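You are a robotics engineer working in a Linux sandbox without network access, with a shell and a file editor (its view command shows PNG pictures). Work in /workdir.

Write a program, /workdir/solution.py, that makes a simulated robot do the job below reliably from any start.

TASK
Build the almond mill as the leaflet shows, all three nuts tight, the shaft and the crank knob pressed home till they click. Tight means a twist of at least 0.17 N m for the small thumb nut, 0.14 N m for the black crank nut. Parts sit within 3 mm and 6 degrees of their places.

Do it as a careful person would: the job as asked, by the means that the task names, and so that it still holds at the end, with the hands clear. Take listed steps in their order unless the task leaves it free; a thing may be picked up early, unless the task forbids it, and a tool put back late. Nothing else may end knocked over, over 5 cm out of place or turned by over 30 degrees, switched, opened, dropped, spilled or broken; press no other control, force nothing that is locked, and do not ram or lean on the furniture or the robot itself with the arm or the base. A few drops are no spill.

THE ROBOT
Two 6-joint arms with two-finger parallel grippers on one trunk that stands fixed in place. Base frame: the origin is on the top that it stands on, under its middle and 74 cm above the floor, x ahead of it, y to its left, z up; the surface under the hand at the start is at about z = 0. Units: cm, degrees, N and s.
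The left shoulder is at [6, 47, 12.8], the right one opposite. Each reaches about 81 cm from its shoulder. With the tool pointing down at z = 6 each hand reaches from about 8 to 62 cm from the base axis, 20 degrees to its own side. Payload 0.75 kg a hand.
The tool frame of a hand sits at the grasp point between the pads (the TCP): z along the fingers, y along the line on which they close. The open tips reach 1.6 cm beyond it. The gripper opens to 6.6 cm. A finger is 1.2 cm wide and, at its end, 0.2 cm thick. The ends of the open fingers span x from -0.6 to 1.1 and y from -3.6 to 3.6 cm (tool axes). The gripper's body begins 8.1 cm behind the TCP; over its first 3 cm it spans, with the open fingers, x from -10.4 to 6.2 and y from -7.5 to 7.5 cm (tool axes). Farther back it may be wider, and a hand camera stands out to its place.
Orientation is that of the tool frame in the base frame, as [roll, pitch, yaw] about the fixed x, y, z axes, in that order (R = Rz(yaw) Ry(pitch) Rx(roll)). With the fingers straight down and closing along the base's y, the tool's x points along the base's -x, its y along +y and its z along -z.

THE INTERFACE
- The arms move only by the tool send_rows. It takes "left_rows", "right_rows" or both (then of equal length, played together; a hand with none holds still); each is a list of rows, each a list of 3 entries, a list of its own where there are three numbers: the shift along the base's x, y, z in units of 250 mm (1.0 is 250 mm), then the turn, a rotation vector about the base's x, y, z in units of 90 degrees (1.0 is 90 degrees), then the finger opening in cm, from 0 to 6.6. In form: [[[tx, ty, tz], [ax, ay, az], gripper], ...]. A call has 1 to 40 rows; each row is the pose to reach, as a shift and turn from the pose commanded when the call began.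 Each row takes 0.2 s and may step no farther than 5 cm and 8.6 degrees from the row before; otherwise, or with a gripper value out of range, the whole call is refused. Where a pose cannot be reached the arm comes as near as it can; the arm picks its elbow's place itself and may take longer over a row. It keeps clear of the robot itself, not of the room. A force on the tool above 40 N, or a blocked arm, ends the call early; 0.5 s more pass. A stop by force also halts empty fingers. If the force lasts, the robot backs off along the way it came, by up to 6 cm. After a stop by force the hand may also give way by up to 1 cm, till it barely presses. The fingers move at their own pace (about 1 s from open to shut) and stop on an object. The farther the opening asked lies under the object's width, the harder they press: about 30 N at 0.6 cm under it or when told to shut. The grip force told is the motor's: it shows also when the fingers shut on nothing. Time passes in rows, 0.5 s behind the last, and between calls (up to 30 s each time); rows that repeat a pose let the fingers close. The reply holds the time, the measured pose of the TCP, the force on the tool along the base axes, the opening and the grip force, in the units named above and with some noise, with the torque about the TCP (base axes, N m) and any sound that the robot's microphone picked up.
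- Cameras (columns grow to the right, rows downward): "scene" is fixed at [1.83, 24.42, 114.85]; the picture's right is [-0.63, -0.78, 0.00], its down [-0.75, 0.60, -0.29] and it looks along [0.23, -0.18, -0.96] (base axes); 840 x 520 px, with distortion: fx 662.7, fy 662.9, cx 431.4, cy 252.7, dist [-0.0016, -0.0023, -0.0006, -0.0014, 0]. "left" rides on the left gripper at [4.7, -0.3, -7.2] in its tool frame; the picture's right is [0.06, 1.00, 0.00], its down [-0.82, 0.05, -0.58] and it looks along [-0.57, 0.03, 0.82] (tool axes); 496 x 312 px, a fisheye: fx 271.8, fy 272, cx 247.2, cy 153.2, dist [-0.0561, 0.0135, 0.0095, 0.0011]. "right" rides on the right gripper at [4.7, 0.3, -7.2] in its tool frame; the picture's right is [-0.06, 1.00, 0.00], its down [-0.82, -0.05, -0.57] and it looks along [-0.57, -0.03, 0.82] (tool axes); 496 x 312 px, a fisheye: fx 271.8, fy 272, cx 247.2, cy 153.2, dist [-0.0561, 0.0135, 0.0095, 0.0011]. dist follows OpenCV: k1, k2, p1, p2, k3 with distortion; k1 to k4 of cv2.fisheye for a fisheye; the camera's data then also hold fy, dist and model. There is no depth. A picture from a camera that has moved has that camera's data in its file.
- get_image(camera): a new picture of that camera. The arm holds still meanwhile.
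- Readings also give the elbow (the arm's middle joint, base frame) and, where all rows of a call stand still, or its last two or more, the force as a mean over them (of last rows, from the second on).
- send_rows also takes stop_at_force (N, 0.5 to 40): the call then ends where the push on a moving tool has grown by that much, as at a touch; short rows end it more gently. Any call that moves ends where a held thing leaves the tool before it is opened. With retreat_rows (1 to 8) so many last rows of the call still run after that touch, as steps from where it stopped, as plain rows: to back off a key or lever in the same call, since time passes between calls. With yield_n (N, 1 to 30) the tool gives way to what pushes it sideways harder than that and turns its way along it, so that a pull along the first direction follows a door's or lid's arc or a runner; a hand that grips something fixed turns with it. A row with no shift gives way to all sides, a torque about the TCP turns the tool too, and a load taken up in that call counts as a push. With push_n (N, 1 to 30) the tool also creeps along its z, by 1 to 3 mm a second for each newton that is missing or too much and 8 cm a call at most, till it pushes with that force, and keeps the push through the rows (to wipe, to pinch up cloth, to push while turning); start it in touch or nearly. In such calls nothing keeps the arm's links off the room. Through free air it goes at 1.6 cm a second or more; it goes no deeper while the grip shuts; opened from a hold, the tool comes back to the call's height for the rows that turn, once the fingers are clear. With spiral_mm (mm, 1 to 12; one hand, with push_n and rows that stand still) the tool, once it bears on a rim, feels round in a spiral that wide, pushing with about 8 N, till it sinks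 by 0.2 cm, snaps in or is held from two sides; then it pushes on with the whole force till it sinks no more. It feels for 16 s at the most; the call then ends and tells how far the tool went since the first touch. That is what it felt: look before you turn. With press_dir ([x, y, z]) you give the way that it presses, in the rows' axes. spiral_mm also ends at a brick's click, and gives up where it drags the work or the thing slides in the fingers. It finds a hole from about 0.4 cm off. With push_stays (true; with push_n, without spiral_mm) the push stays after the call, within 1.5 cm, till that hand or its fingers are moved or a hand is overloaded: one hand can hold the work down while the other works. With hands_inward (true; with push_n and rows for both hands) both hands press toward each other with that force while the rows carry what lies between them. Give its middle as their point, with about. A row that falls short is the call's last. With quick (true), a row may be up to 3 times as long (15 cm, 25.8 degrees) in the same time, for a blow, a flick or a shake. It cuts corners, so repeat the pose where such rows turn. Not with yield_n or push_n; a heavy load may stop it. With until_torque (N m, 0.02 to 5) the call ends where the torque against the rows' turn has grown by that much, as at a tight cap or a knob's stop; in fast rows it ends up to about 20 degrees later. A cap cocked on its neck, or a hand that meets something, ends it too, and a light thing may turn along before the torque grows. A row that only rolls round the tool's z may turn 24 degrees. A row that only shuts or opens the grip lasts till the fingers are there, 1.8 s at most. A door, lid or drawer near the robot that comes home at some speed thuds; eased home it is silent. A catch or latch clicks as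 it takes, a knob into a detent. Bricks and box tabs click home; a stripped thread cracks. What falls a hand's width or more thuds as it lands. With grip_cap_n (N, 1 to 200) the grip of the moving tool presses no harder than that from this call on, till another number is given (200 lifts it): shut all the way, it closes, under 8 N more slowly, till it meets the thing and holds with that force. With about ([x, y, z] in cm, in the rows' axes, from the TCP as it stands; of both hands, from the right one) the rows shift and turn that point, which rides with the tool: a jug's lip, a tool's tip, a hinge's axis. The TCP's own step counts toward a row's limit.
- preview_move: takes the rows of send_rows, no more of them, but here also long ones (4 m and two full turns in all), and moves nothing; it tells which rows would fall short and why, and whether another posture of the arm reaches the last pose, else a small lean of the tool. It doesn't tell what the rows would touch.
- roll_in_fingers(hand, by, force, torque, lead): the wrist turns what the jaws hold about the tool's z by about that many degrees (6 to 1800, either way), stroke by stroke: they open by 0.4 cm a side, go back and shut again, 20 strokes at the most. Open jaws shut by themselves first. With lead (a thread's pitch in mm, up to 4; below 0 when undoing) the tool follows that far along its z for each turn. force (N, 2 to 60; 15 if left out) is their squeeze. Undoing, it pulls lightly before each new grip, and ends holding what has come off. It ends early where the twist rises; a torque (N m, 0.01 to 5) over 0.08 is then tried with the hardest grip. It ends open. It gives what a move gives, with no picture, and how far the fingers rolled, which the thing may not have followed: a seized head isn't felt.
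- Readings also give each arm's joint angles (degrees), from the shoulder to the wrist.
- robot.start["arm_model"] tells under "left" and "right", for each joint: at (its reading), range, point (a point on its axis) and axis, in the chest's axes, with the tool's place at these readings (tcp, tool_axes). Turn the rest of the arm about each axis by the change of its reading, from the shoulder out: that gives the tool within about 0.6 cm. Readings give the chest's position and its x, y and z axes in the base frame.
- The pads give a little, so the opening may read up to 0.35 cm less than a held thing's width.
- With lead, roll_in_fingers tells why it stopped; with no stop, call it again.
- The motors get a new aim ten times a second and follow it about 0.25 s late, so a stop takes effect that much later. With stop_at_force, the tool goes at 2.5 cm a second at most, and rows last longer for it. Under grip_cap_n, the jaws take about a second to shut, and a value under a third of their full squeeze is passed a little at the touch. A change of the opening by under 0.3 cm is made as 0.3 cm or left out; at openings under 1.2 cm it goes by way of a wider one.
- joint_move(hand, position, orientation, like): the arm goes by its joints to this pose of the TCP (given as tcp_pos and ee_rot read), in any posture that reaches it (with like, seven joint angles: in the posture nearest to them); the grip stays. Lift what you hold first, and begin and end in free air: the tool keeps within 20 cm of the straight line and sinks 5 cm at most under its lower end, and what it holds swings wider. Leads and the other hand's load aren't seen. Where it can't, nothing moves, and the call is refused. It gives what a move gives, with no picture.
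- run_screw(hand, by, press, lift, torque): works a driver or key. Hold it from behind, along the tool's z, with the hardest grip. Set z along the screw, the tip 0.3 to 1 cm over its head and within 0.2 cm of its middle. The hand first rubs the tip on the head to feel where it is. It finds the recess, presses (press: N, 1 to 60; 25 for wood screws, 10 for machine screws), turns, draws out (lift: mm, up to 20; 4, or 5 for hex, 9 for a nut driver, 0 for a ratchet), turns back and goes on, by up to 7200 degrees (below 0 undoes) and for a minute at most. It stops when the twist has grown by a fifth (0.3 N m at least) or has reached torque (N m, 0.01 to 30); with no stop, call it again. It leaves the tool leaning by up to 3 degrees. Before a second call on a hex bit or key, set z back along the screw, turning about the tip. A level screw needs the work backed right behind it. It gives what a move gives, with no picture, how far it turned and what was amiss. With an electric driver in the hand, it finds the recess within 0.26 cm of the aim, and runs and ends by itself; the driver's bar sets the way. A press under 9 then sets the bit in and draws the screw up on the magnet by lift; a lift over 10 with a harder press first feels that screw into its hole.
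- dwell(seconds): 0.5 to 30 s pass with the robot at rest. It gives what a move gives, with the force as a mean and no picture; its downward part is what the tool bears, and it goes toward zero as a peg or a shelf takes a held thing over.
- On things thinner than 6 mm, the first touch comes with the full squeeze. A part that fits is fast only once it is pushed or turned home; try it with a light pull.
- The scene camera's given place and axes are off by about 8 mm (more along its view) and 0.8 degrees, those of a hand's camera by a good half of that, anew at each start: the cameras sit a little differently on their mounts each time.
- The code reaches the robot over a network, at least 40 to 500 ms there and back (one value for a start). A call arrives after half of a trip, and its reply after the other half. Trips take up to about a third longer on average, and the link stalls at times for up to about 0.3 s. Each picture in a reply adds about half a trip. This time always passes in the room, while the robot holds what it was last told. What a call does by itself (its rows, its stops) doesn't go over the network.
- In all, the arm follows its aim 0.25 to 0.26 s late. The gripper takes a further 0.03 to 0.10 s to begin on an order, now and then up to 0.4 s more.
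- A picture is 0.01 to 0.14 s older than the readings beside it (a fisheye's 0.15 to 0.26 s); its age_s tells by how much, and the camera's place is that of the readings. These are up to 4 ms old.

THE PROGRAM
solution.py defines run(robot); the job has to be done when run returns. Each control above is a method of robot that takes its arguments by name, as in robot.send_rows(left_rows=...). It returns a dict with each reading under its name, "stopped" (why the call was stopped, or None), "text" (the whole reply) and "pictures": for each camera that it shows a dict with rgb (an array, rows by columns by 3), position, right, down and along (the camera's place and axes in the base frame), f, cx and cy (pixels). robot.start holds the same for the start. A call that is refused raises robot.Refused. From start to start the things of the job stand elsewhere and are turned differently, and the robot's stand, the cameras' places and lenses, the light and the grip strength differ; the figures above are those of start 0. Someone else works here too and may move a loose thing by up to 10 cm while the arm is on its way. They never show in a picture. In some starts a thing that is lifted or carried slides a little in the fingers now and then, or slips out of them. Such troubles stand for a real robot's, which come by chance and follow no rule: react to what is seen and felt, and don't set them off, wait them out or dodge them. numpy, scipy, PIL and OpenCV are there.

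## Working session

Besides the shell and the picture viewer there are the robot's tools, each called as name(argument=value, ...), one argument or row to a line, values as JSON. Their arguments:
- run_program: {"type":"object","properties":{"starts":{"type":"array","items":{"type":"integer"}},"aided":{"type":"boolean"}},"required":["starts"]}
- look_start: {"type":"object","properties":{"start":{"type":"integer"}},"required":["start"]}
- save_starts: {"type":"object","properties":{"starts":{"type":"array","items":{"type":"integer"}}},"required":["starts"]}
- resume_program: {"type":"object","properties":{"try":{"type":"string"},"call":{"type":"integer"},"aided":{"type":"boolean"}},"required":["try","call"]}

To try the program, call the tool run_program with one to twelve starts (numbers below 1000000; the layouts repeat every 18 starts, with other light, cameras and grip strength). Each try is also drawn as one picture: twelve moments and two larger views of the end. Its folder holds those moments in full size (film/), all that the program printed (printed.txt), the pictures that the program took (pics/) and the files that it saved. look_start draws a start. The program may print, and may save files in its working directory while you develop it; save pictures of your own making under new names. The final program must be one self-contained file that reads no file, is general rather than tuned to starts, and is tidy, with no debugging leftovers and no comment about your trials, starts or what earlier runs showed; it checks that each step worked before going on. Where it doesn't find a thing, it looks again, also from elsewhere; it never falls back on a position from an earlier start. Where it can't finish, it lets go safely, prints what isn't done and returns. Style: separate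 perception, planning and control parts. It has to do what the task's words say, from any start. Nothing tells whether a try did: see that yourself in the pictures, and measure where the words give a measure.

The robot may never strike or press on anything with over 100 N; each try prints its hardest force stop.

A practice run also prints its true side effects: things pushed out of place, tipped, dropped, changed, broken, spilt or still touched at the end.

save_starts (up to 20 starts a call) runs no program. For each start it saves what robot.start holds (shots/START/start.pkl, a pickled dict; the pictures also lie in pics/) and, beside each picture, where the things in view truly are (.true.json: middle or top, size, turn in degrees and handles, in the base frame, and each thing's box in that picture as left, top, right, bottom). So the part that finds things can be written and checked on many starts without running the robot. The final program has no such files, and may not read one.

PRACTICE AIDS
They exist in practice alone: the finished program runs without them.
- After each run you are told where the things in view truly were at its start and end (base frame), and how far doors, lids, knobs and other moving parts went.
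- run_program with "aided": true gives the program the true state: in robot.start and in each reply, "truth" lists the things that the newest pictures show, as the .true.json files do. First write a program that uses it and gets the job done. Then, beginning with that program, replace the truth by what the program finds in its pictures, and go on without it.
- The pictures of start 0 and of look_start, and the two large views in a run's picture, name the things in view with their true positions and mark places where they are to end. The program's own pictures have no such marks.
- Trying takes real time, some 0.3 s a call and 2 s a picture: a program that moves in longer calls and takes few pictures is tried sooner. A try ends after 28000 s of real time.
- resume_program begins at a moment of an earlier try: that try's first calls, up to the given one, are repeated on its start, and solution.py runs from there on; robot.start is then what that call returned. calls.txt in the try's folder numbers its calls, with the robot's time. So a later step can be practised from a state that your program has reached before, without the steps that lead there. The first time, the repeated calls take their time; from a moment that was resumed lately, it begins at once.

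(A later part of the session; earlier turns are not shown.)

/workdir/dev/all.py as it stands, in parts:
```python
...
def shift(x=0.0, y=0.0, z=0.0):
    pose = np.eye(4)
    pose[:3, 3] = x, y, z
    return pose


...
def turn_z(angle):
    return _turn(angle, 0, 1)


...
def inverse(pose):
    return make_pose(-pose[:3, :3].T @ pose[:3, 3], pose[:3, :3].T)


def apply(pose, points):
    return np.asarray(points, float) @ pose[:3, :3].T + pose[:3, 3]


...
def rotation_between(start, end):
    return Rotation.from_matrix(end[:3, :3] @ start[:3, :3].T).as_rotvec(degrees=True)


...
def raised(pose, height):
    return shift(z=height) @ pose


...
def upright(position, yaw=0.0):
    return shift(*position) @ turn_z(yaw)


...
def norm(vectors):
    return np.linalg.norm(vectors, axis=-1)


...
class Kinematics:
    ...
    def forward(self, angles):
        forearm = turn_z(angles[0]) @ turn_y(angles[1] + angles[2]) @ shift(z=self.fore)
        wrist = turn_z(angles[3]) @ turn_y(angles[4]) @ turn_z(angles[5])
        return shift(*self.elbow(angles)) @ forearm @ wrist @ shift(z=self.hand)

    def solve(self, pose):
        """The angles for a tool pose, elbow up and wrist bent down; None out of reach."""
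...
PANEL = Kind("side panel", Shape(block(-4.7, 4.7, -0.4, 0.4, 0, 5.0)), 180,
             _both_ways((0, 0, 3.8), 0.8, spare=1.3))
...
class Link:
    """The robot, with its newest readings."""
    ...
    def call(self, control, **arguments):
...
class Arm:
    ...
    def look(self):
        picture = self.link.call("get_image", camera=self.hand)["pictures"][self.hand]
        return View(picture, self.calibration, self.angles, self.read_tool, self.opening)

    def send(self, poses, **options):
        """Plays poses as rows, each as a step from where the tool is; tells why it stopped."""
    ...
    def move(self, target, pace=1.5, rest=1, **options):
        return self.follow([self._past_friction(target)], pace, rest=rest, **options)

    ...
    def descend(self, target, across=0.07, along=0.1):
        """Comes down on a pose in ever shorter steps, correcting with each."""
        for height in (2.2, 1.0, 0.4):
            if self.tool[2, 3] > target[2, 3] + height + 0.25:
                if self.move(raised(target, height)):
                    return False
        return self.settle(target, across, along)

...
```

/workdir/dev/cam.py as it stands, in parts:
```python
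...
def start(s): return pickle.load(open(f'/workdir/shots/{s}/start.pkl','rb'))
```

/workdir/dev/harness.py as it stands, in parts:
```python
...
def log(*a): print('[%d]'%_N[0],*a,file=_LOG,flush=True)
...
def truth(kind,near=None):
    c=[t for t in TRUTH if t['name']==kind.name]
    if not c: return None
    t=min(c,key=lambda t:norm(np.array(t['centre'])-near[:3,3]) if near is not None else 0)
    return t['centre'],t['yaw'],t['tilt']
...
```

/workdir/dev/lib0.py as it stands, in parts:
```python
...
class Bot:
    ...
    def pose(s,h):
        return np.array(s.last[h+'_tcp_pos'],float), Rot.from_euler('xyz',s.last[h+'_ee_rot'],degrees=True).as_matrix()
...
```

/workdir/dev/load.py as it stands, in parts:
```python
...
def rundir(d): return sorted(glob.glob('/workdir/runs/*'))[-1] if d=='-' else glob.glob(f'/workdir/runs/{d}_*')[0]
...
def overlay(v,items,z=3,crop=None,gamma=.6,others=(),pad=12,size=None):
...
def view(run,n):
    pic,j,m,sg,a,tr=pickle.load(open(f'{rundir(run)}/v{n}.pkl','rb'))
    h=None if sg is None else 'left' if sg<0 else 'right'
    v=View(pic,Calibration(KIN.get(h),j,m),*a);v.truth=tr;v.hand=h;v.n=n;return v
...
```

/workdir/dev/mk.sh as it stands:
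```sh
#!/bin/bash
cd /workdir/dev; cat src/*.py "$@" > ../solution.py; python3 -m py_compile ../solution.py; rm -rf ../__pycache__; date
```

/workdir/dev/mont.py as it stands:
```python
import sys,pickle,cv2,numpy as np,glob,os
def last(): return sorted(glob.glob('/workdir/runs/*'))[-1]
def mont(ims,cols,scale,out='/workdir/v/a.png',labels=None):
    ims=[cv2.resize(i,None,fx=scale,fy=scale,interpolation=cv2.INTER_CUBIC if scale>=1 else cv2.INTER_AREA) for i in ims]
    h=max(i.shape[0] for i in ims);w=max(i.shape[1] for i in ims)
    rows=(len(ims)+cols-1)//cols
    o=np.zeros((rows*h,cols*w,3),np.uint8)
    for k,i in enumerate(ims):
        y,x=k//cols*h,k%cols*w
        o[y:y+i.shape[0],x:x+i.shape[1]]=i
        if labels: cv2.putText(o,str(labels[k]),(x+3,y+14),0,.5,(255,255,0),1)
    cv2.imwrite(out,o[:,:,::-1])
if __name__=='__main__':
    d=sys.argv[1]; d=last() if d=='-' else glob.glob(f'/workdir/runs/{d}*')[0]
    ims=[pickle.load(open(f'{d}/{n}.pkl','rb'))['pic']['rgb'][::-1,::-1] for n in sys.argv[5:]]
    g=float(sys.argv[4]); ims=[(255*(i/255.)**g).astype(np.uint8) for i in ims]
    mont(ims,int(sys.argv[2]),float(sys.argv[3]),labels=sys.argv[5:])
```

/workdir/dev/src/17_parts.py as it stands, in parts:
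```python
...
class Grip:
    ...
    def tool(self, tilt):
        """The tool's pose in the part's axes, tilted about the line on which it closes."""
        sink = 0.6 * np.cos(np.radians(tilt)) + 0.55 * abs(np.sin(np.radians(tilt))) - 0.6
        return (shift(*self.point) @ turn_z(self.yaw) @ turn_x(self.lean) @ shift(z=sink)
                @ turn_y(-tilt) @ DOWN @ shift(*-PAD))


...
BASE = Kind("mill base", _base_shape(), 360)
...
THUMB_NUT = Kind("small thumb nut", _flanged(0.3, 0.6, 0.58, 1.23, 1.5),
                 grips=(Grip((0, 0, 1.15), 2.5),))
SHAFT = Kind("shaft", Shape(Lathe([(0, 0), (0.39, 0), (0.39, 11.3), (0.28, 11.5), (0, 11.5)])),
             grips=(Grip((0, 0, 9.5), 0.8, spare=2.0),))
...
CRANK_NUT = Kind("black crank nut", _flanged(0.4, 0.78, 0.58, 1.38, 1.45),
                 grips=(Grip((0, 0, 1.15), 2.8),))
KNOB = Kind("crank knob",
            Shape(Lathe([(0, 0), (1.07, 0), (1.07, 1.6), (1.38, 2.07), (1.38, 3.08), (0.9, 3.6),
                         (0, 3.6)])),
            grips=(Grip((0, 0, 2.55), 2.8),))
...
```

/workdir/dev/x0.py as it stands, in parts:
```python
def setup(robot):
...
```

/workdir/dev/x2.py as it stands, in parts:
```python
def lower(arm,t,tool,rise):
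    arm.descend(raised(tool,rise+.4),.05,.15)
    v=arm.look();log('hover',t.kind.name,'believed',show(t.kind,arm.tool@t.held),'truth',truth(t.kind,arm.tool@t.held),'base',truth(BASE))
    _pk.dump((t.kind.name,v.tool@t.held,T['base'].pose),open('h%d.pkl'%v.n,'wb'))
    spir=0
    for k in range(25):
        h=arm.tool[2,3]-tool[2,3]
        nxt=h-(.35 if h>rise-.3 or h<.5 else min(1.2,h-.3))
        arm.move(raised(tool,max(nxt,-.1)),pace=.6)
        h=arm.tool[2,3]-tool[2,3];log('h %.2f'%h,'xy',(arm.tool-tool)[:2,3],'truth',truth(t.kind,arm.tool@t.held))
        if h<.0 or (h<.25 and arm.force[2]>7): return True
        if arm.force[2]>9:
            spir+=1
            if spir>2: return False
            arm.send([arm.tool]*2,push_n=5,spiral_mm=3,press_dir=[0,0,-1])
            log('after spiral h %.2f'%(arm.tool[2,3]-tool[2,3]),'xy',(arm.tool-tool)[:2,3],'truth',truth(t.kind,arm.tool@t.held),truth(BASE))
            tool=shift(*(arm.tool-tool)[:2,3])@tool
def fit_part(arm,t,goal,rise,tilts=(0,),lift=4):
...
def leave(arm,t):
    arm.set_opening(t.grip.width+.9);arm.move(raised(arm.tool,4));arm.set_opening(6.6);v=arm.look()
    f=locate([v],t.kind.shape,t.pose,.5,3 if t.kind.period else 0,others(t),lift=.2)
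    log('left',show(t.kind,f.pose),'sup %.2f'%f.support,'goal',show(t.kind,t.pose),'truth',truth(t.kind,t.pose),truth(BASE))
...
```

```bash
cd /workdir; cut -c1-260 runs/008_start0/log.txt
```

```text
[1]    . send r 8  t 2.3 [22.02, -35.18, 25.47] F [3.3, 4.3, 3.4] Tz -0.09 w 6.59 0.0
[2]    . send l 6  t 4.2 [31.7, 11.22, 16.0] F [1.1, 0.3, 2.4] Tz 0.07 w 6.59 0.1
[3]    . send l 1  t 5.2 [31.71, 11.19, 15.97] F [1.7, -0.5, 3.9] Tz 0.04 w 6.59 0.0
[4] base [35.1   9.82  4.67] yaw -80.7 tilt 0.0 0.8497549605104752 ([35.1, 9.7, 4.5], -81.0, 0)
[5]    . send l 14  t 9.4 [35.11, 13.25, 15.09] F [-6.7, 7.6, -2.5] Tz 0.05 w 6.59 0.0
[6]    . send l 1  t 10.3 [35.13, 13.26, 15.1] F [-4.9, 4.8, -1.0] Tz 0.11 w 6.59 0.1
[7] base [35.12  9.79  4.68] yaw -80.7 tilt 0.0 0.8399603914562934 ([35.1, 9.7, 4.5], -81.0, 0)
[7] base both [35.11  9.8   4.69] yaw -80.7 tilt 0.1 0.8436876480557258 ([35.1, 9.7, 4.5], -81.0, 0)
[7] ===== side panel 0.2324436493504007 0
[8]    . send l 7  t 13.6 [40.9, 25.97, 9.59] F [7.6, -5.8, 0.9] Tz 0.03 w 6.59 0.1
[9]    . send l 1  t 14.5 [40.86, 25.99, 9.61] F [7.3, -5.1, -0.5] Tz 0.03 w 6.59 0.1
[10] seen side panel [40.51 26.65  2.91] yaw -90.0 tilt 0.0 sup 0.91 truth ([40.6, 26.5, 2.9], -90.0, 0)
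[11]    . send l 1  t 16.5 [40.78, 26.03, 9.56] F [1.8, -2.2, -1.8] Tz 0.1 w 2.08 0.0
[12]    . send l 7  t 18.6 [40.69, 26.13, 7.5] F [1.6, -1.4, 2.9] Tz 0.01 w 2.08 0.1
[13]    . send l 2  t 19.8 [40.58, 26.2, 6.03] F [0.2, -1.7, 2.8] Tz 0.1 w 2.08 0.1
[14]    . send l 2  t 20.9 [40.58, 26.21, 5.42] F [0.5, -1.2, 4.3] Tz 0.08 w 2.08 0.1
[15]    . send l 2  t 22.0 [40.59, 26.21, 5.07] F [0.4, -1.2, 3.8] Tz 0.09 w 2.08 0.1
[15] at grasp True [-0.    0.02  0.03] [ 0.15 -0.01 -0.23]
[16]    . send l 2  t 23.6 [40.59, 26.23, 5.05] F [0.9, -1.3, 3.5] Tz 0.11 w 0.69 29.2
[16] closed 0.69 nominal 0.8 [-0.01  0.04  0.01]
[17]    . send l 9  t 26.1 [40.63, 26.47, 7.75] F [-0.6, 0.2, -3.4] Tz 0.05 w 0.69 29.2
[18] held side panel d [ 0.18 -0.04 -0.06] [-0.39 -2.42  1.68] sup 0.91 187 [40.45 27.01  5.69] yaw -91.6 tilt 2.2 truth ([40.6, 26.7, 5.6], -91.0, 1)
[19]    . send l 13  t 29.9 [41.04, 10.11, 15.22] F [3.2, -1.7, 3.0] Tz -0.04 w 0.69 29.8
[20]    . send l 2  t 31.0 [40.46, 10.11, 13.93] F [7.9, -7.5, 1.4] Tz -0.11 w 0.69 30.4
[21]    . send l 3  t 32.3 [40.35, 10.13, 12.39] F [4.6, -4.4, 2.7] Tz 0.01 w 0.69 30.8
[22]    . send l 2  t 33.5 [40.36, 10.14, 12.36] F [2.0, -2.9, 2.6] Tz 0.09 w 0.69 29.9
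[23]    . send l 2  t 34.6 [40.43, 10.11, 11.9] F [1.1, -1.2, 2.5] Tz 0.1 w 0.69 29.9
[24]    . send l 2  t 35.7 [40.42, 10.12, 11.87] F [0.5, -0.6, 2.1] Tz 0.04 w 0.69 29.8
[25]    . send l 2  t 36.9 [40.33, 10.22, 11.59] F [2.6, -2.6, 2.0] Tz 0.06 w 0.69 30.0
[26]    . send l 2  t 38.0 [40.35, 10.15, 11.39] F [-5.6, 4.2, -1.3] Tz 0.07 w 0.69 29.4
[27]    . send l 2  t 39.1 [40.37, 10.15, 11.59] F [-7.8, 7.2, -2.7] Tz 0.05 w 0.69 29.9
[28] hover side panel believed [40.3  10.67  9.49] yaw -80.8 tilt 0.2 truth ([40.3, 10.5, 9.5], -82.0, 0) base ([35.1, 9.7, 4.5], -81.0, 0)
[29]    . send l 3  t 40.8 [40.45, 10.1, 11.24] F [2.5, -2.7, 1.1] Tz 0.01 w 0.69 29.9
[29] h 4.95 xy [ 0.05 -0.04] truth ([40.4, 10.5, 9.1], -82.0, 0)
[30]    . send l 2  t 41.9 [40.43, 10.09, 10.97] F [2.7, -4.9, 1.8] Tz -0.05 w 0.69 30.8
[30] h 4.68 xy [ 0.03 -0.05] truth ([40.4, 10.5, 8.8], -82.0, 0)
[31]    . send l 4  t 43.4 [40.39, 10.18, 10.04] F [0.8, -0.5, 2.7] Tz 0.03 w 0.69 30.3
[31] h 3.75 xy [-0.    0.03] truth ([40.4, 10.6, 7.9], -82.0, 0)
[32]    . send l 4  t 45.0 [40.39, 10.16, 8.84] F [0.8, -0.8, 3.2] Tz 0.11 w 0.69 30.5
[32] h 2.55 xy [0.   0.01] truth ([40.4, 10.6, 6.7], -82.0, 0)
[33]    . send l 4  t 46.5 [40.4, 10.2, 7.6] F [0.1, 0.3, 2.0] Tz 0.1 w 0.69 29.8
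[33] h 1.30 xy [0.02 0.05] truth ([40.4, 10.6, 5.5], -82.0, 0)
[34]    . send l 3  t 47.8 [40.39, 10.18, 6.69] F [1.5, -1.0, 2.9] Tz 0.1 w 0.69 30.0
[34] h 0.39 xy [0.01 0.03] truth ([40.4, 10.5, 4.6], -82.0, 0)
[35]    . send l 2  t 49.0 [40.39, 10.15, 6.32] F [1.5, -1.2, 2.6] Tz 0.01 w 0.69 30.0
[35] h 0.02 xy [ 0.02 -0.  ] truth ([40.4, 10.5, 4.2], -82.0, 0)
[36]    . send l 2  t 50.1 [40.4, 10.14, 6.21] F [1.0, -0.4, 4.8] Tz 0.02 w 0.69 30.1
[36] h -0.09 xy [ 0.03 -0.01] truth ([40.4, 10.5, 4.1], -82.0, 0)
[36] lowered True
[37]    . send l 2  t 51.9 [40.44, 10.17, 6.21] F [-0.7, 1.6, -0.1] Tz -0.07 w 1.7 0.1
[38]    . send l 8  t 54.2 [40.28, 10.21, 9.49] F [0.7, 0.0, -4.6] Tz -0.02 w 1.7 0.0
[39]    . send l 2  t 55.9 [40.3, 10.16, 9.56] F [0.8, -0.4, -3.2] Tz -0.01 w 6.59 0.0
[40] left [40.27 10.9   4.68] yaw -81.6 tilt 0.1 sup 0.91 goal [40.34 10.66  4.19] yaw -80.7 tilt 0.1 truth ([40.4, 10.5, 4.1], -82.0, 0) ([35.1, 9.7, 4.5], -81.0, 0)
[40] ===== side panel 0.3140833550467382 0
[41]    . send l 8  t 58.7 [44.62, 25.55, 11.23] F [7.3, -4.9, 0.7] Tz 0.12 w 6.59 0.1
[42]    . send l 1  t 59.7 [44.62, 25.56, 11.22] F [7.4, -5.0, 1.0] Tz 0.08 w 6.59 0.1
[43] seen side panel [44.51 26.72  2.91] yaw -89.9 tilt 0.0 sup 0.88 truth ([44.6, 26.5, 2.9], -90.0, 0)
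[44]    . send l 1  t 61.6 [44.6, 25.55, 11.22] F [1.7, -2.4, -1.4] Tz 0.03 w 2.18 0.1
[45]    . send l 7  t 63.8 [44.55, 26.19, 7.88] F [1.4, -1.0, 3.6] Tz -0.03 w 2.18 0.0
[46]    . send l 3  t 65.1 [44.65, 26.32, 5.99] F [0.6, -0.5, 2.7] Tz -0.06 w 2.18 0.0
[47]    . send l 2  t 66.2 [44.7, 26.29, 5.31] F [1.7, -1.0, 2.3] Tz 0.01 w 2.18 0.1
[48]    . send l 2  t 67.4 [44.63, 26.23, 5.12] F [1.0, 0.1, 2.2] Tz -0.09 w 2.18 0.1
[49]    . send l 2  t 68.5 [44.65, 26.25, 5.0] F [0.7, 0.2, 2.8] Tz -0.09 w 2.18 0.1
[49] at grasp True [ 0.05  0.02 -0.03] [ 0.01 -0.24  0.37]
[50]    . send l 2  t 70.0 [44.54, 26.25, 4.92] F [2.5, -1.0, 4.4] Tz -0.04 w 0.69 30.6
[50] closed 0.69 nominal 0.8 [-0.06  0.02 -0.1 ]
[51]    . send l 9  t 72.6 [44.43, 26.27, 7.51] F [-0.6, 0.5, -4.7] Tz 0.02 w 0.69 30.1
[52] held side panel d [ 0.09 -0.06  0.32] [ 0.41 -1.87  0.95] sup 0.65 175 [44.22 26.8   5.19] yaw -90.7 tilt 2.0 truth ([44.3, 26.6, 4.8], -91.0, 2)
[53]    . send l 20  t 77.7 [36.96, 3.97, 14.05] F [11.0, -15.7, 3.7] Tz -0.04 w 0.69 29.8
[54]    . send l 2  t 78.8 [36.4, 4.44, 14.44] F [9.3, -13.8, 1.8] Tz -0.04 w 0.69 30.4
[55]    . send l 3  t 80.2 [36.09, 4.39, 12.53] F [4.6, -5.4, 2.4] Tz 0.09 w 0.69 30.9
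[56]    . send l 2  t 81.3 [36.18, 4.42, 12.13] F [1.1, -1.6, 1.4] Tz 0.08 w 0.69 29.9
[57]    . send l 2  t 82.4 [36.24, 4.34, 11.86] F [1.6, -1.6, 2.8] Tz 0.07 w 0.69 30.5
[58]    . send l 2  t 83.6 [36.25, 4.3, 11.69] F [1.6, -1.4, 3.3] Tz 0.05 w 0.69 29.7
[59] hover side panel believed [36.01  4.52  9.7 ] yaw 9.0 tilt 0.6 truth ([36.1, 4.5, 9.0], 8.0, 1) base ([35.1, 9.7, 4.5], -81.0, 0)
[60]    . send l 2  t 85.0 [36.13, 4.27, 11.33] F [-5.4, 7.4, -1.9] Tz 0.03 w 0.69 29.9
[60] h 5.16 xy [-0.09 -0.07] truth ([36.0, 4.5, 8.6], 8.0, 0)
[61]    . send l 3  t 86.3 [36.19, 4.29, 10.89] F [-2.1, 2.9, 1.0] Tz 0.0 w 0.69 29.9
[61] h 4.72 xy [-0.03 -0.05] truth ([36.0, 4.5, 8.2], 8.0, 0)
[62]    . send l 2  t 87.5 [36.2, 4.3, 10.74] F [0.6, -2.1, 3.1] Tz -0.06 w 0.69 30.3
[62] h 4.57 xy [-0.02 -0.04] truth ([36.0, 4.5, 8.0], 8.0, 0)
[63]    . send l 4  t 89.0 [36.19, 4.32, 9.53] F [0.5, -2.5, 2.8] Tz 0.14 w 0.69 29.7
[63] h 3.36 xy [-0.02 -0.02] truth ([36.0, 4.5, 6.8], 9.0, 1)
[64]    . send l 4  t 90.5 [36.19, 4.33, 8.36] F [2.0, -3.0, 3.8] Tz 0.15 w 0.69 30.1
[64] h 2.19 xy [-0.01 -0.02] truth ([36.0, 4.5, 5.6], 9.0, 1)
[65]    . send l 4  t 92.1 [36.19, 4.33, 7.13] F [0.4, -2.8, 2.5] Tz 0.15 w 0.69 30.1
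[65] h 0.96 xy [-0.01 -0.02] truth ([36.0, 4.5, 4.4], 9.0, 0)
[66]    . send l 3  t 93.4 [36.2, 4.31, 6.79] F [3.2, -5.7, 10.0] Tz 0.07 w 0.69 29.8
[66] h 0.62 xy [ 0.   -0.04] truth ([36.0, 4.5, 4.1], 9.0, 0)
[67]    . send l 2 {'push_n': 5, 'spiral_mm': 3, 'press_dir': [0, 0, -1]} t 110.3 [36.26, 4.19, 6.74] F [0.4, -2.0, 6.3] Tz 0.33 w 0.69 30.7 the left tool went since the first touch: [0.05, -0.12, -0.05]
[67] after spiral h 0.57 xy [ 0.06 -0.16] truth ([36.1, 4.5, 4.1], 9.0, 1) ([35.1, 9.7, 4.5], -81.0, 0)
[68]    . send l 3  t 111.7 [36.24, 4.22, 6.75] F [6.0, -7.5, 4.5] Tz 0.02 w 0.69 29.9
[68] h 0.58 xy [-0.02  0.03] truth ([36.1, 4.5, 4.1], 9.0, 1)
[69]    . send l 3  t 113.0 [36.26, 4.21, 6.74] F [-1.5, 3.0, 8.3] Tz -0.03 w 0.69 29.9
[69] h 0.57 xy [0.   0.02] truth ([36.1, 4.4, 4.1], 9.0, 0)
[70]    . send l 2  t 114.1 [36.26, 4.2, 6.74] F [-7.5, 12.4, 6.7] Tz 0.04 w 0.69 29.7
[70] h 0.57 xy [0.   0.01] truth ([36.1, 4.4, 4.1], 9.0, 0)
[71]    . send l 2  t 115.3 [36.26, 4.2, 6.73] F [-7.6, 11.4, 10.4] Tz 0.21 w 0.69 30.2
[71] h 0.56 xy [0.   0.01] truth ([36.1, 4.4, 4.1], 9.0, 0)
[72]    . send l 2 {'push_n': 5, 'spiral_mm': 3, 'press_dir': [0, 0, -1]} t 132.2 [35.99, 4.25, 6.7] F [-0.8, 5.2, 5.9] Tz 0.38 w 0.69 30.0 the left tool went since the first touch: [-0.27, 0.05, -0.04]
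[72] after spiral h 0.52 xy [-0.26  0.06] truth ([35.8, 4.4, 4.1], 8.0, 0) ([35.1, 9.7, 4.5], -81.0, 0)
[73]    . send l 2  t 133.3 [36.01, 4.24, 6.68] F [-1.4, 7.7, 7.2] Tz 0.02 w 0.69 30.5
[73] h 0.51 xy [ 0.02 -0.01] truth ([35.8, 4.4, 4.1], 8.0, 0)
[74]    . send l 2  t 134.5 [36.01, 4.23, 6.67] F [6.8, -5.2, 14.8] Tz -0.14 w 0.69 30.1
[74] h 0.50 xy [ 0.02 -0.03] truth ([35.9, 4.4, 4.1], 8.0, 0)
[74] lowered False
```

```bash
cd /workdir/dev; sed -n 60,70p ../runs/008_start0/calls.txt | cut -c1-150
sed -i 's/grips=(Grip((0, 0, 1.15), 2.5),))/grips=(Grip((-0.3, 0, 1.0), 2.5),))/; s/grips=(Grip((0, 0, 1.15), 2.8),))/grips=(Grip((-0.3, 0, 1.0), 2.8),))/' src/17_parts.py
cat >> harness.py <<'E'
_li=Link.__init__
def _l(self,robot):
    _li(self,robot)
    if 'arm_model' not in self.readings: log('no arm model');self.readings['arm_model']=_pk.load(open('/workdir/shots/0/start.pkl','rb'))['arm_model']
    TRUTH[:]=robot.start.get('truth') or []
Link.__init__=_l
E
cat >> x2.py <<'E'
STEPS=(('p0',upright((0,5.3,1.6),0),5,3),('p1',upright((5.3,0,1.6),90),5,3),('p2',upright((-5.3,0,1.6),90),5,3),('drawer',upright((0,-.75,1.6)),5,4),('deck',upright((0,0,6.6)),2.4,4),
 ('nut',upright((5.5,5.5,7.6)),1.4,4),('nut2',upright((-5.5,-5.5,7.6)),1.4,4),('shaft',shift(z=7),1.8,4),('cone',shift(z=8.2),10.3,4),('ring',shift(z=7.6),10.9,4),('worm',shift(z=10.3),8.2,4),('hopper',shift(z=8.8),9.7,4),
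 ('bridge',shift(z=13),5,4),('bush',shift(z=13.5),5,4),('crank',shift(z=15),3.5,4),('spacer',shift(z=16.2),2.3,4),('bnut',shift(z=17),1.5,4),('knob',shift(6.95,0,15.7),1.6,4))
def done(upto):
    b=T['base'];b.pose=upright((35.11,9.80,.05),-80.8)
    for n,g,_,_ in STEPS:
        T[n].pose=b.pose@g;T[n].grip=T[n].kind.grips[0]
        if n==upto: break
def step(n): return [s for s in STEPS if s[0]==n][0]
def zfix(arm,t):
    tr=truth(t.kind,arm.tool@t.held)
    if tr:
        dz=tr[0][2]-apply(arm.tool@t.held,t.kind.shape.middle)[2]
        if abs(dz)>.25: log('SLID',dz);t.held=inverse(arm.tool)@raised(arm.tool@t.held,dz);return dz
    return 0
E
python3 - <<'E'
s=open('x2.py').read()
s=s.replace("    arm.descend(raised(tool,rise+.4),.05,.15)\n","    tool=raised(tool,-zfix(arm,t))\n    arm.descend(raised(tool,rise+.5),.06,.25)\n")
s=s.replace("            spir+=1\n","            if t.kind in (THUMB_NUT,CRANK_NUT,SHAFT,KNOB): return True\n            spir+=1\n")
open('x2.py','w').write(s)
E
cat > x3.py <<'E'
def run(robot):
    setup(robot);arm=arms['left'];done('p1');leave(arm,T['p1'])
    for n,goal,rise,lift in STEPS[2:6]:
        t=T[n]
        if not fit_part(arm,t,goal,rise,lift=lift): return
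        if n!='nut': leave(arm,t)
    for k in range(3):
        r=link.call('roll_in_fingers',hand='left',by=360,lead=1.5,torque=.22);log(r['text'],truth(t.kind,t.pose),truth(BASE))
    arm.look()
E
./mk.sh harness.py x0.py x2.py x3.py
```

```text
60 85.0 s send_rows
61 86.3 s send_rows
62 87.5 s send_rows
63 89.0 s send_rows
64 90.5 s send_rows
65 92.1 s send_rows
66 93.4 s send_rows
67 110.3 s send_rows
68 111.7 s send_rows
69 113.0 s send_rows
70 114.1 s send_rows
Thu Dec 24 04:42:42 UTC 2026
```

resume_program(
  try="008_start0",
  call=66,
  aided=true,
)

```text
start 0: the program ran to its end; ended at 173 s after 33 calls; force stops 0; side effects: mill panel2 is still touched; picture: runs/009_start0/film.png
truly, at the start (base frame, cm): mill base middle [35.1, 9.7, 4.5], turned -81.0 degrees; side panel middle [40.6, 26.5, 2.9], turned -90.0 degrees; side panel middle [44.6, 26.5, 2.9], turned -90.0 degrees; side panel middle [48.6, 26.5, 2.9], turned -90.0 degrees; meal drawer middle [14.6, 11.1, 2.4], turned -176.0 degrees; green deck plate middle [44.7, 48.4, 1.1], turned -112.0 degrees; cone burr middle [42.8, -15.3, 1.1], turned -162.0 degrees; ring burr middle [15.8, -8.7, 1.1], turned -176.0 degrees; feed worm middle [24.7, -25.8, 1.1], turned -54.0 degrees; copper hopper middle [53.8, -20.3, 2.4], turned 97.0 degrees; black bridge middle [39.4, -25.7, 0.7], turned 146.0 degrees; brass bush middle [49.2, 7.3, 0.8], turned 128.0 degrees; mill crank middle [13.9, -1.2, 1.1], turned 178.0 degrees; copper spacer middle [18.5, -27.5, 0.4], turned 46.0 degrees; small thumb nut middle [12.6, 36.4, 0.8], turned -168.0 degrees; small thumb nut middle [22.8, 31.7, 0.8], turned -32.0 degrees
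truly, at the end (base frame, cm): mill base middle [35.1, 9.7, 4.5], turned -81.0 degrees; side panel middle [40.4, 10.5, 4.1], turned -82.0 degrees; side panel middle [36.0, 4.5, 4.1], turned 9.0 degrees; side panel middle [34.3, 14.9, 7.2], turned 9.0 degrees; meal drawer middle [14.6, 11.1, 2.4], turned -176.0 degrees; green deck plate middle [44.7, 48.4, 1.1], turned -112.0 degrees; cone burr middle [42.8, -15.3, 1.1], turned -162.0 degrees; ring burr middle [15.8, -8.7, 1.1], turned -176.0 degrees; feed worm middle [24.7, -25.8, 1.1], turned -54.0 degrees; copper hopper middle [53.8, -20.3, 2.4], turned 97.0 degrees; black bridge middle [39.4, -25.7, 0.7], turned 146.0 degrees; brass bush middle [49.2, 7.3, 0.8], turned 128.0 degrees; mill crank middle [13.9, -1.2, 1.1], turned 178.0 degrees; copper spacer middle [18.5, -27.5, 0.4], turned 46.0 degrees; small thumb nut middle [12.6, 36.4, 0.8], turned -168.0 degrees; small thumb nut middle [22.8, 31.7, 0.8], turned -32.0 degrees
```

```bash
cd /workdir; d=$(ls -d runs/* | tail -1); echo $d; grep -v '\. send l .*  t' $d/log.txt | cut -c1-260; tail -60 $d/log.txt | grep '\. ' | cut -c1-300
```

```text
runs/009_start0
[4] left [35.61  4.53  4.59] yaw 9.2 tilt 0.0 sup 0.96 goal [35.96  4.57  4.15] yaw 9.2 tilt 0.0 truth ([36.0, 4.5, 4.1], 9.0, 0) ([35.1, 9.7, 4.5], -81.0, 0)
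[4] ===== side panel 0.30359245280760483 0
[7] seen side panel [48.51 26.71  2.91] yaw -89.9 tilt 0.0 sup 0.85 truth ([48.6, 26.5, 2.9], -90.0, 0)
[13] at grasp True [-0.03 -0.03 -0.08] [0.07 0.04 0.17]
[14] closed 0.69 nominal 0.8 [-0.07  0.   -0.09]
[16] held side panel d [ 0.03 -0.05  0.  ] [ 0.01 -1.19  1.18] sup 0.81 191 [48.41 27.08  5.42] yaw -90.7 tilt 1.0 truth ([48.5, 26.9, 5.4], -91.0, 1)
[23] hover side panel believed [34.19 15.04  9.61] yaw 9.1 tilt 0.7 truth ([34.3, 15.0, 9.6], 8.0, 1) base ([35.1, 9.7, 4.5], -81.0, 0)
[24] h 5.21 xy [ 0.12 -0.21] truth ([34.5, 14.8, 9.4], 7.0, 0)
[25] h 4.92 xy [-0.01  0.02] truth ([34.4, 15.0, 9.1], 8.0, 0)
[26] h 4.87 xy [0.   0.04] truth ([34.4, 15.1, 9.0], 8.0, 1)
[27] h 4.59 xy [0.19 0.08] truth ([34.5, 15.1, 8.8], 8.0, 4)
[28] h 3.58 xy [ 0.25 -0.04] truth ([34.4, 15.0, 7.8], 8.0, 15)
[29] h 2.91 xy [ 0.21 -0.03] truth ([34.3, 14.9, 7.2], 8.0, 23)
[30]    . send l 2 {'push_n': 5, 'spiral_mm': 3, 'press_dir': [0, 0, -1]} t 153.6 [34.77, 14.87, 9.03] F [0.4, -6.4, 6.4] Tz 0.34 w 0.7 30.4 the left tool went since the first touch: [-0.04, 0.02, -0.07]
[30] after spiral h 2.85 xy [ 0.17 -0.01] truth ([34.3, 15.0, 7.2], 8.0, 23) ([35.1, 9.7, 4.5], -81.0, 0)
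[31] h 2.82 xy [-0. -0.] truth ([34.3, 14.9, 7.2], 8.0, 24)
[32]    . send l 2 {'push_n': 5, 'spiral_mm': 3, 'press_dir': [0, 0, -1]} t 172.0 [34.83, 14.64, 8.97] F [-1.9, 2.9, 3.9] Tz 0.13 w 0.69 29.7 the left tool went since the first touch: [0.05, -0.19, -0.02]
[32] after spiral h 2.80 xy [ 0.05 -0.23] truth ([34.3, 14.8, 7.2], 10.0, 24) ([35.1, 9.7, 4.5], -81.0, 0)
[33] h 2.79 xy [-0.02  0.15] truth ([34.3, 14.9, 7.2], 9.0, 23)
[33] lowered False
[1]    . send l 2  t 95.6 [36.24, 4.31, 6.8] F [-1.1, 1.8, 0.0] Tz 0.01 w 1.7 0.1
[2]    . send l 8  t 97.9 [35.98, 4.61, 9.18] F [2.3, -4.6, -3.0] Tz 0.1 w 1.7 0.1
[3]    . send l 2  t 99.8 [36.05, 4.62, 9.43] F [-0.3, 0.8, -3.9] Tz -0.02 w 6.59 0.0
[5]    . send l 18  t 104.7 [48.85, 25.69, 11.18] F [5.4, -3.2, 1.9] Tz 0.07 w 6.59 0.1
[6]    . send l 1  t 105.6 [48.84, 25.7, 11.13] F [5.1, -3.4, 1.3] Tz 0.04 w 6.59 0.1
[8]    . send l 1  t 107.6 [48.82, 25.77, 10.94] F [6.3, -3.1, 2.3] Tz 0.06 w 2.14 0.1
[9]    . send l 3  t 109.0 [48.65, 26.23, 7.52] F [10.7, -4.4, -1.4] Tz -0.02 w 2.14 0.0
[10]    . send l 3  t 110.3 [48.56, 26.24, 6.34] F [1.9, 0.0, 2.9] Tz -0.06 w 2.14 0.1
[11]    . send l 2  t 111.4 [48.52, 26.11, 5.43] F [-0.8, 1.0, 2.2] Tz -0.02 w 2.14 0.0
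[12]    . send l 2  t 112.5 [48.57, 26.1, 4.98] F [-0.2, -0.8, 2.5] Tz 0.07 w 2.14 0.0
[13]    . send l 2  t 113.7 [48.57, 26.17, 4.93] F [4.0, -2.7, 1.2] Tz 0.12 w 2.14 0.0
[14]    . send l 2  t 115.0 [48.53, 26.2, 4.92] F [0.7, -1.4, 0.4] Tz 0.07 w 0.69 30.3
[14] closed 0.69 nominal 0.8 [-0.07  0.   -0.09]
[15]    . send l 8  t 117.3 [48.59, 26.56, 7.43] F [-0.5, 0.0, -5.4] Tz 0.01 w 0.69 29.9
[16] held side panel d [ 0.03 -0.05  0.  ] [ 0.01 -1.19  1.18] sup 0.81 191 [48.41 27.08  5.42] yaw -90.7 tilt 1.0 truth ([48.5, 26.9, 5.4], -91.0, 1)
[17]    . send l 20  t 122.6 [35.38, 14.68, 15.19] F [5.2, -4.8, 1.0] Tz -0.13 w 0.69 30.3
[18]    . send l 2  t 123.7 [34.72, 15.0, 14.12] F [7.5, -7.0, 1.0] Tz -0.14 w 0.69 30.4
[19]    . send l 3  t 125.1 [34.51, 14.94, 12.91] F [0.8, -0.2, 2.9] Tz 0.08 w 0.69 30.2
[20]    . send l 2  t 126.2 [34.55, 14.9, 12.03] F [-1.3, 0.4, 2.0] Tz 0.05 w 0.69 29.8
[21]    . send l 2  t 127.3 [34.54, 14.87, 11.45] F [-3.1, 3.4, 0.0] Tz 0.0 w 0.69 29.9
[22]    . send l 2  t 128.5 [34.57, 14.87, 11.63] F [-3.3, 3.1, -2.2] Tz 0.02 w 0.69 29.8
[24]    . send l 2  t 129.9 [34.74, 14.67, 11.38] F [5.5, -7.4, 1.0] Tz 0.09 w 0.69 29.9
[25]    . send l 2  t 131.1 [34.61, 14.9, 11.09] F [5.2, -7.5, 0.7] Tz -0.02 w 0.69 30.0
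[26]    . send l 3  t 132.4 [34.62, 14.92, 11.04] F [1.3, -1.5, 6.1] Tz -0.04 w 0.69 30.1
[26] h 4.87 xy [0.   0.04] truth ([34.4, 15.1, 9.0], 8.0, 1)
[27]    . send l 2  t 133.5 [34.81, 14.96, 10.77] F [-0.6, 1.3, 5.5] Tz 0.07 w 0.69 30.3
[28]    . send l 4  t 135.1 [34.86, 14.84, 9.76] F [4.7, -1.3, 6.8] Tz 0.01 w 0.69 30.3
[29]    . send l 4  t 136.6 [34.81, 14.85, 9.09] F [4.4, -2.4, 15.9] Tz 0.08 w 0.69 30.0
[30]    . send l 2 {'push_n': 5, 'spiral_mm': 3, 'press_dir': [0, 0, -1]} t 153.6 [34.77, 14.87, 9.03] F [0.4, -6.4, 6.4] Tz 0.34 w 0.7 30.4 the left tool went since the first touch: [-0.04, 0.02, -0.07]
[31]    . send l 4  t 155.1 [34.77, 14.87, 9.0] F [-4.0, 2.3, 18.4] Tz 0.09 w 0.7 30.6
[31] h 2.82 xy [-0. -0.] truth ([34.3, 14.9, 7.2], 8.0, 24)
[32]    . send l 2 {'push_n': 5, 'spiral_mm': 3, 'press_dir': [0, 0, -1]} t 172.0 [34.83, 14.64, 8.97] F [-1.9, 2.9, 3.9] Tz 0.13 w 0.69 29.7 the left tool went since the first touch: [0.05, -0.19, -0.02]
[33]    . send l 2  t 173.2 [34.8, 14.79, 8.97] F [-2.2, 1.3, 13.3] Tz 0.22 w 0.7 30.0
```

```bash
cd /workdir/dev; (head -3; tail -12) < ../runs/009_start0/calls.txt; tail -12 ../runs/009_start0/calls.txt; cat > t.py <<'E'
from load import *
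ims=[]
for r,n in (('008',28),('009',23)):
    v=view(r,n);_,p,b=pickle.load(open(rundir(r)+'/h%d.pkl'%n,'rb'))
    ims.append(overlay(v,[(PANEL.shape,p),(BASE.shape,b)],z=2.6))
mont(ims,1,1)
E
python3 t.py
```

```text
1 2.3 s send_rows
2 4.2 s send_rows
3 5.2 s send_rows
88 128.5 s send_rows
89 128.7 s get_image
90 129.9 s send_rows
91 131.1 s send_rows
92 132.4 s send_rows
93 133.5 s send_rows
94 135.1 s send_rows
95 136.6 s send_rows
96 153.6 s send_rows
97 155.1 s send_rows
98 172.0 s send_rows
99 173.2 s send_rows
88 128.5 s send_rows
89 128.7 s get_image
90 129.9 s send_rows
91 131.1 s send_rows
92 132.4 s send_rows
93 133.5 s send_rows
94 135.1 s send_rows
95 136.6 s send_rows
96 153.6 s send_rows
97 155.1 s send_rows
98 172.0 s send_rows
99 173.2 s send_rows
```

View /workdir/v/a.png

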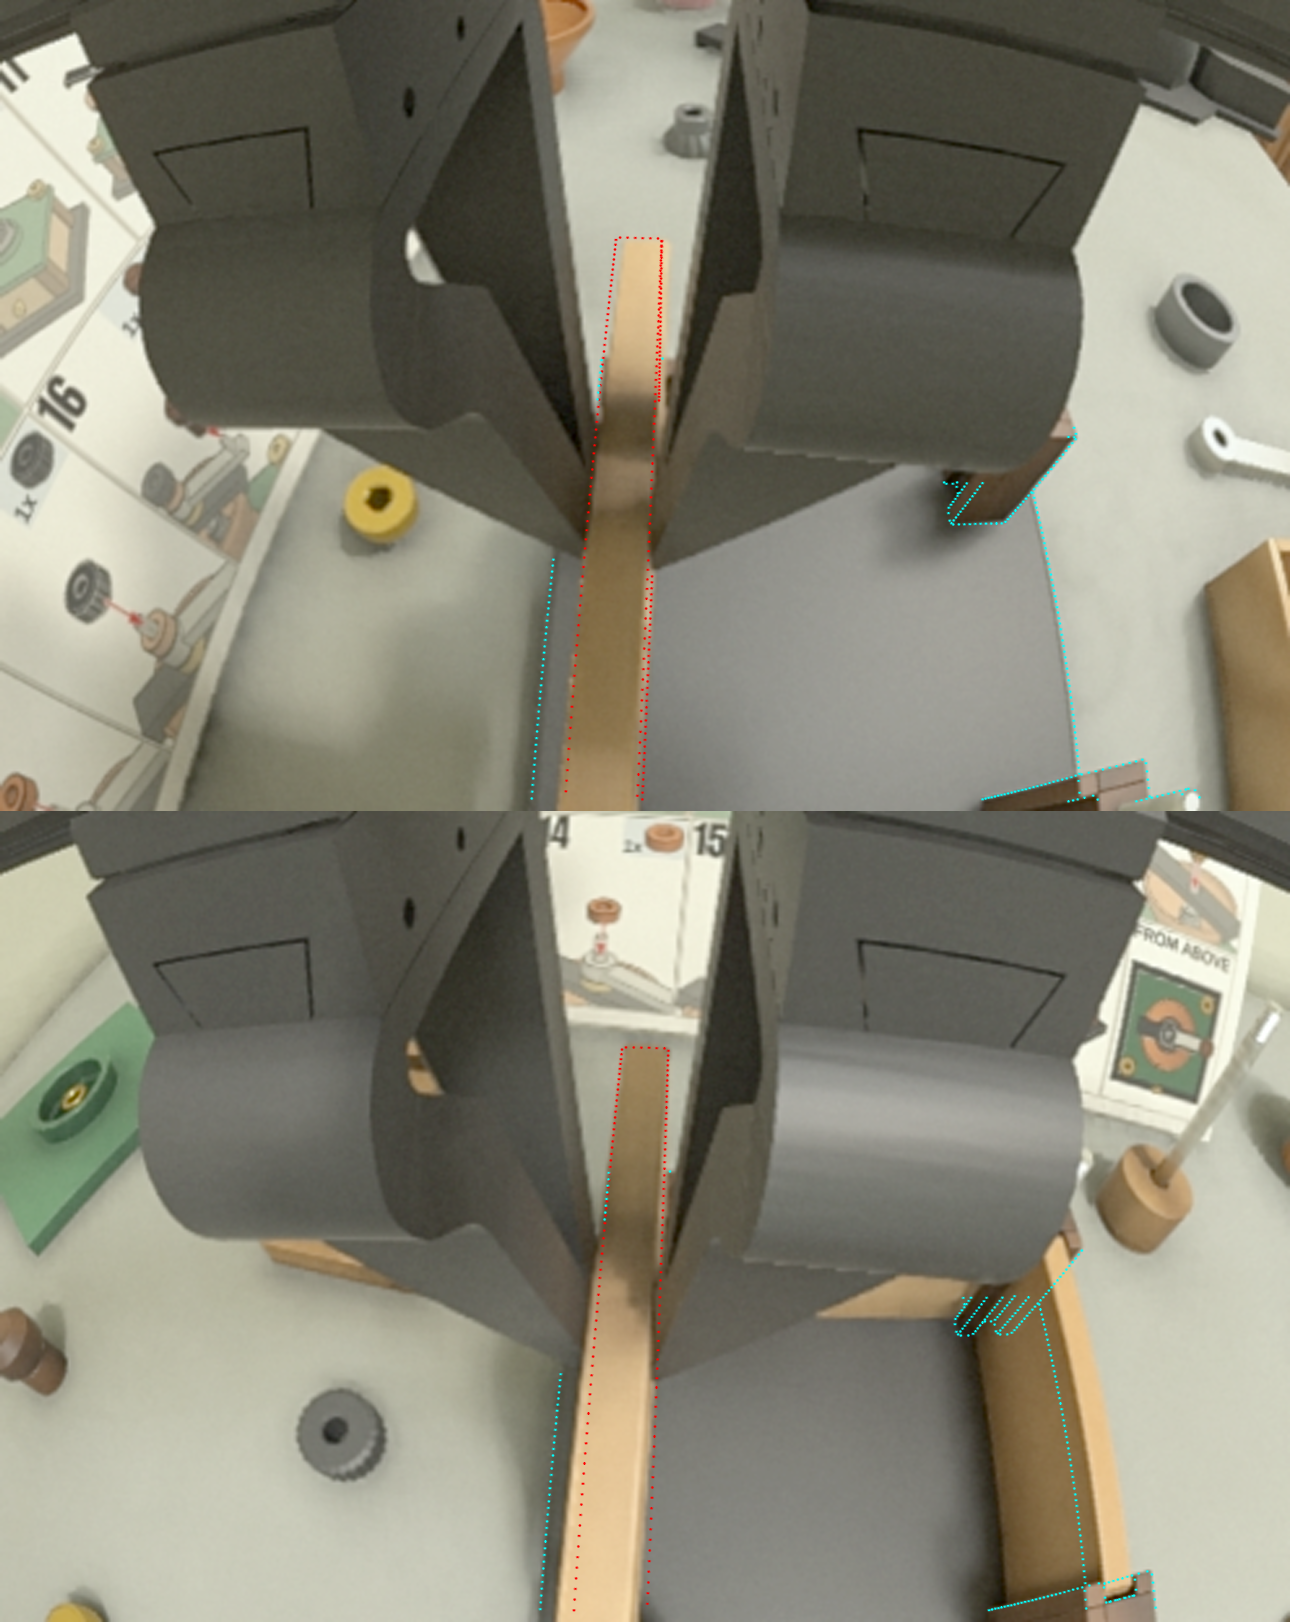

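```bash
cd /workdir/dev; cat >> x2.py <<'E'
def wristed(arm,tool,point,d):
    """tool pose with the point (tool axes) moved by d=(dx,dy,dyaw) with the wrist joints only"""
    K=arm.kinematics;q=K.solve(tool)
    def f(q): P=K.forward(q);return np.r_[apply(P,point)[:2],rotation_between(tool,P)[2]]
    J=np.array([(f(q+e*.01)-f(q))/.01 for e in np.eye(6)[3:]]).T
    return K.forward(q+np.r_[0,0,0,np.linalg.solve(J,d)])
E
cat > x3.py <<'E'
def run(robot):
    setup(robot);arm=arms['left'];done('p2');t=T['p2'];arm.ordered_opening=0
    t.held=inverse(arm.tool)@upright((34.3,15.05,7.15),8);pt=t.held[:3,3]
    P=lambda: apply(arm.tool,pt)
    for d in ((.1,0,0),(.1,0,0),(-.1,0,0),(-.1,0,0),(-.1,0,0),(.1,0,0),(0,.1,0),(0,.1,0),(0,-.1,0),(0,-.1,0),(0,-.1,0),(0,.1,0),(0,0,.5),(0,0,.5),(0,0,-.5),(0,0,-.5),(0,0,1)):
        p=P();q=arm.angles;w=wristed(arm,arm.tool,pt,d);dq=arm.kinematics.solve(w)-arm.kinematics.solve(arm.tool);arm.send([w]*2);log('asked',d,dq,'got',P()-p,arm.angles-q)
    for k in range(3):
        p=P();q=arm.angles;arm.send([raised(arm.tool,h) for h in (1,2,2,1,0,0)]);log('stroke',P()-p,arm.angles-q)
    for off in ((.2,0),(0,.15),(-.2,-.15)):
        tool=t.pose@shift(*off)@inverse(t.held)
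        if norm(rotation_between(tool,arm.tool))>90: tool=t.pose@turn_z(180)@shift(*off)@inverse(t.held)
        arm.move(raised(tool,6.5));arm.descend(raised(tool,5.2),.07,.15);log('hover',off,truth(t.kind,t.pose))
        arm.send([arm.tool]*2,push_n=2,spiral_mm=4,press_dir=[0,0,-1]);log('after',P(),truth(t.kind,t.pose))
E
./mk.sh harness.py x0.py x2.py x3.py
```

```text
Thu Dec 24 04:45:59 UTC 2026
```

resume_program(
  try="009_start0",
  call=89,
  aided=true,
)

```text
start 0: the program ran to its end; ended at 206 s after 36 calls; force stops 0; side effects: mill panel2 is still touched; picture: runs/010_start0/film.png
truly, at the start (base frame, cm): mill base middle [35.1, 9.7, 4.5], turned -81.0 degrees; side panel middle [40.6, 26.5, 2.9], turned -90.0 degrees; side panel middle [44.6, 26.5, 2.9], turned -90.0 degrees; side panel middle [48.6, 26.5, 2.9], turned -90.0 degrees; meal drawer middle [14.6, 11.1, 2.4], turned -176.0 degrees; green deck plate middle [44.7, 48.4, 1.1], turned -112.0 degrees; cone burr middle [42.8, -15.3, 1.1], turned -162.0 degrees; ring burr middle [15.8, -8.7, 1.1], turned -176.0 degrees; feed worm middle [24.7, -25.8, 1.1], turned -54.0 degrees; copper hopper middle [53.8, -20.3, 2.4], turned 97.0 degrees; black bridge middle [39.4, -25.7, 0.7], turned 146.0 degrees; brass bush middle [49.2, 7.3, 0.8], turned 128.0 degrees; mill crank middle [13.9, -1.2, 1.1], turned 178.0 degrees; copper spacer middle [18.5, -27.5, 0.4], turned 46.0 degrees; small thumb nut middle [12.6, 36.4, 0.8], turned -168.0 degrees; small thumb nut middle [22.8, 31.7, 0.8], turned -32.0 degrees
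truly, at the end (base frame, cm): mill base middle [35.1, 9.7, 4.5], turned -81.0 degrees; side panel middle [40.4, 10.5, 4.1], turned -82.0 degrees; side panel middle [36.0, 4.5, 4.1], turned 9.0 degrees; side panel middle [34.6, 14.4, 8.5], turned 9.0 degrees; meal drawer middle [14.6, 11.1, 2.4], turned -176.0 degrees; green deck plate middle [44.7, 48.4, 1.1], turned -112.0 degrees; cone burr middle [42.8, -15.3, 1.1], turned -162.0 degrees; ring burr middle [15.8, -8.7, 1.1], turned -176.0 degrees; feed worm middle [24.7, -25.8, 1.1], turned -54.0 degrees; copper hopper middle [53.8, -20.3, 2.4], turned 97.0 degrees; black bridge middle [39.4, -25.7, 0.7], turned 146.0 degrees; brass bush middle [49.2, 7.3, 0.8], turned 128.0 degrees; mill crank middle [13.9, -1.2, 1.1], turned 178.0 degrees; copper spacer middle [18.5, -27.5, 0.4], turned 46.0 degrees; small thumb nut middle [12.6, 36.4, 0.8], turned -168.0 degrees; small thumb nut middle [22.8, 31.7, 0.8], turned -32.0 degrees
```

```bash
cd /workdir; d=$(ls -d runs/* | tail -1); echo $d; grep -v '\. send l [0-9]*  t' $d/log.txt | cut -c1-260
```

```text
runs/010_start0
[1] asked (0.1, 0, 0) [ 0.   -0.    0.    0.18 -0.16 -0.05] got [ 0.04 -0.04  0.05] [ 0.   0.  -0.1  0.   0.   0.1]
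[2] asked (0.1, 0, 0) [ 0.    0.    0.    0.18 -0.16 -0.05] got [ 0.14 -0.01  0.08] [ 0.   0.  -0.1  0.3  0.   0. ]
[3] asked (-0.1, 0, 0) [ 0.    0.    0.   -0.18  0.16  0.05] got [ 0.02 -0.01  0.01] [0. 0. 0. 0. 0. 0.]
[4] asked (-0.1, 0, 0) [ 0.    0.    0.   -0.18  0.16  0.05] got [-0.04 -0.01  0.03] [ 0.   0.  -0.1 -0.1  0.1  0.1]
[5] asked (-0.1, 0, 0) [ 0.    0.    0.   -0.18  0.16  0.05] got [ 0.01 -0.01  0.01] [0. 0. 0. 0. 0. 0.]
[6] asked (0.1, 0, 0) [ 0.    0.    0.    0.18 -0.16 -0.05] got [-0.01 -0.   -0.01] [0. 0. 0. 0. 0. 0.]
[7] asked (0, 0.1, 0) [ 0.    0.    0.    0.16  0.17 -0.04] got [ 0.01 -0.    0.  ] [0.1 0.  0.  0.  0.  0. ]
[8] asked (0, 0.1, 0) [ 0.    0.    0.    0.16  0.17 -0.04] got [-0.11  0.18  0.01] [0.  0.  0.  0.1 0.5 0. ]
[9] asked (0, -0.1, 0) [ 0.   -0.    0.   -0.16 -0.17  0.04] got [ 0.12 -0.14  0.03] [ 0.   0.   0.   0.  -0.4  0. ]
[10] asked (0, -0.1, 0) [-0.    0.   -0.   -0.16 -0.17  0.04] got [0.01 0.   0.01] [0. 0. 0. 0. 0. 0.]
[11] asked (0, -0.1, 0) [ 0.   -0.    0.   -0.16 -0.17  0.04] got [ 0.01 -0.02  0.01] [ 0.   0.  -0.1  0.   0.   0. ]
[12] asked (0, 0.1, 0) [ 0.    0.    0.    0.16  0.17 -0.04] got [ 0.01 -0.01  0.01] [0. 0. 0. 0. 0. 0.]
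[13] asked (0, 0, 0.5) [ 0.   0.  -0.   0.   0.  -0.5] got [-0.03 -0.03  0.01] [ 0.   0.   0.  -0.1  0.   0. ]
[14] asked (0, 0, 0.5) [ 0.  -0.   0.   0.   0.  -0.5] got [-0.02 -0.04 -0.02] [ 0.   0.   0.  -0.1  0.  -0.5]
[15] asked (0, 0, -0.5) [ 0.   0.   0.  -0.  -0.   0.5] got [-0.02 -0.04  0.01] [ 0.   0.  -0.1 -0.1  0.   0.1]
[16] asked (0, 0, -0.5) [ 0.  -0.   0.  -0.  -0.   0.5] got [ 0.02 -0.04  0.01] [ 0.   0.   0.  -0.1 -0.1  0.5]
[17] asked (0, 0, 1) [ 0.   -0.    0.    0.    0.01 -1.  ] got [ 0.06  0.04 -0.  ] [ 0.   0.   0.   0.1  0.  -0.7]
[18] stroke [ 0.23 -0.23  0.35] [ 0.   0.  -0.7  0.   0.1 -0.1]
[19] stroke [-0.12  0.06 -0.1 ] [0.  0.  0.3 0.1 0.  0. ]
[20] stroke [-0.04  0.1  -0.12] [ 0.   0.   0.2  0.  -0.1  0. ]
[24] hover (0.2, 0) ([34.5, 15.1, 9.4], 9.0, 0)
[25]    . send l 2 {'push_n': 2, 'spiral_mm': 4, 'press_dir': [0, 0, -1]} t 168.9 [34.62, 14.76, 6.19] F [0.4, -1.1, 3.3] Tz 0.06 w 0.69 30.5 the left tool went since the first touch: [-0.09, -0.17, -4.85]
[25] after [34.4  14.9   1.72] ([34.4, 14.9, 4.2], 9.0, 0)
[29] hover (0, 0.15) ([34.2, 15.1, 9.3], 9.0, 1)
[30]    . send l 2 {'push_n': 2, 'spiral_mm': 4, 'press_dir': [0, 0, -1]} t 187.8 [34.43, 14.85, 7.34] F [1.1, -0.8, 3.7] Tz -0.03 w 0.69 29.7
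[30] after [34.23 14.94  2.86] ([34.2, 15.0, 5.4], 9.0, 1)
[35] hover (-0.2, -0.15) ([34.1, 14.8, 9.4], 9.0, 0)
[36]    . send l 2 {'push_n': 2, 'spiral_mm': 4, 'press_dir': [0, 0, -1]} t 206.1 [34.66, 14.31, 10.46] F [1.0, -1.7, 1.6] Tz -0.05 w 0.69 30.2 the left tool went since the first touch: [0.01, -0.12, -0.62] stopped in row 2 (left hand): it sank and bears again
[36] after [34.48 14.42  5.98] ([34.6, 14.4, 8.5], 9.0, 8)
```

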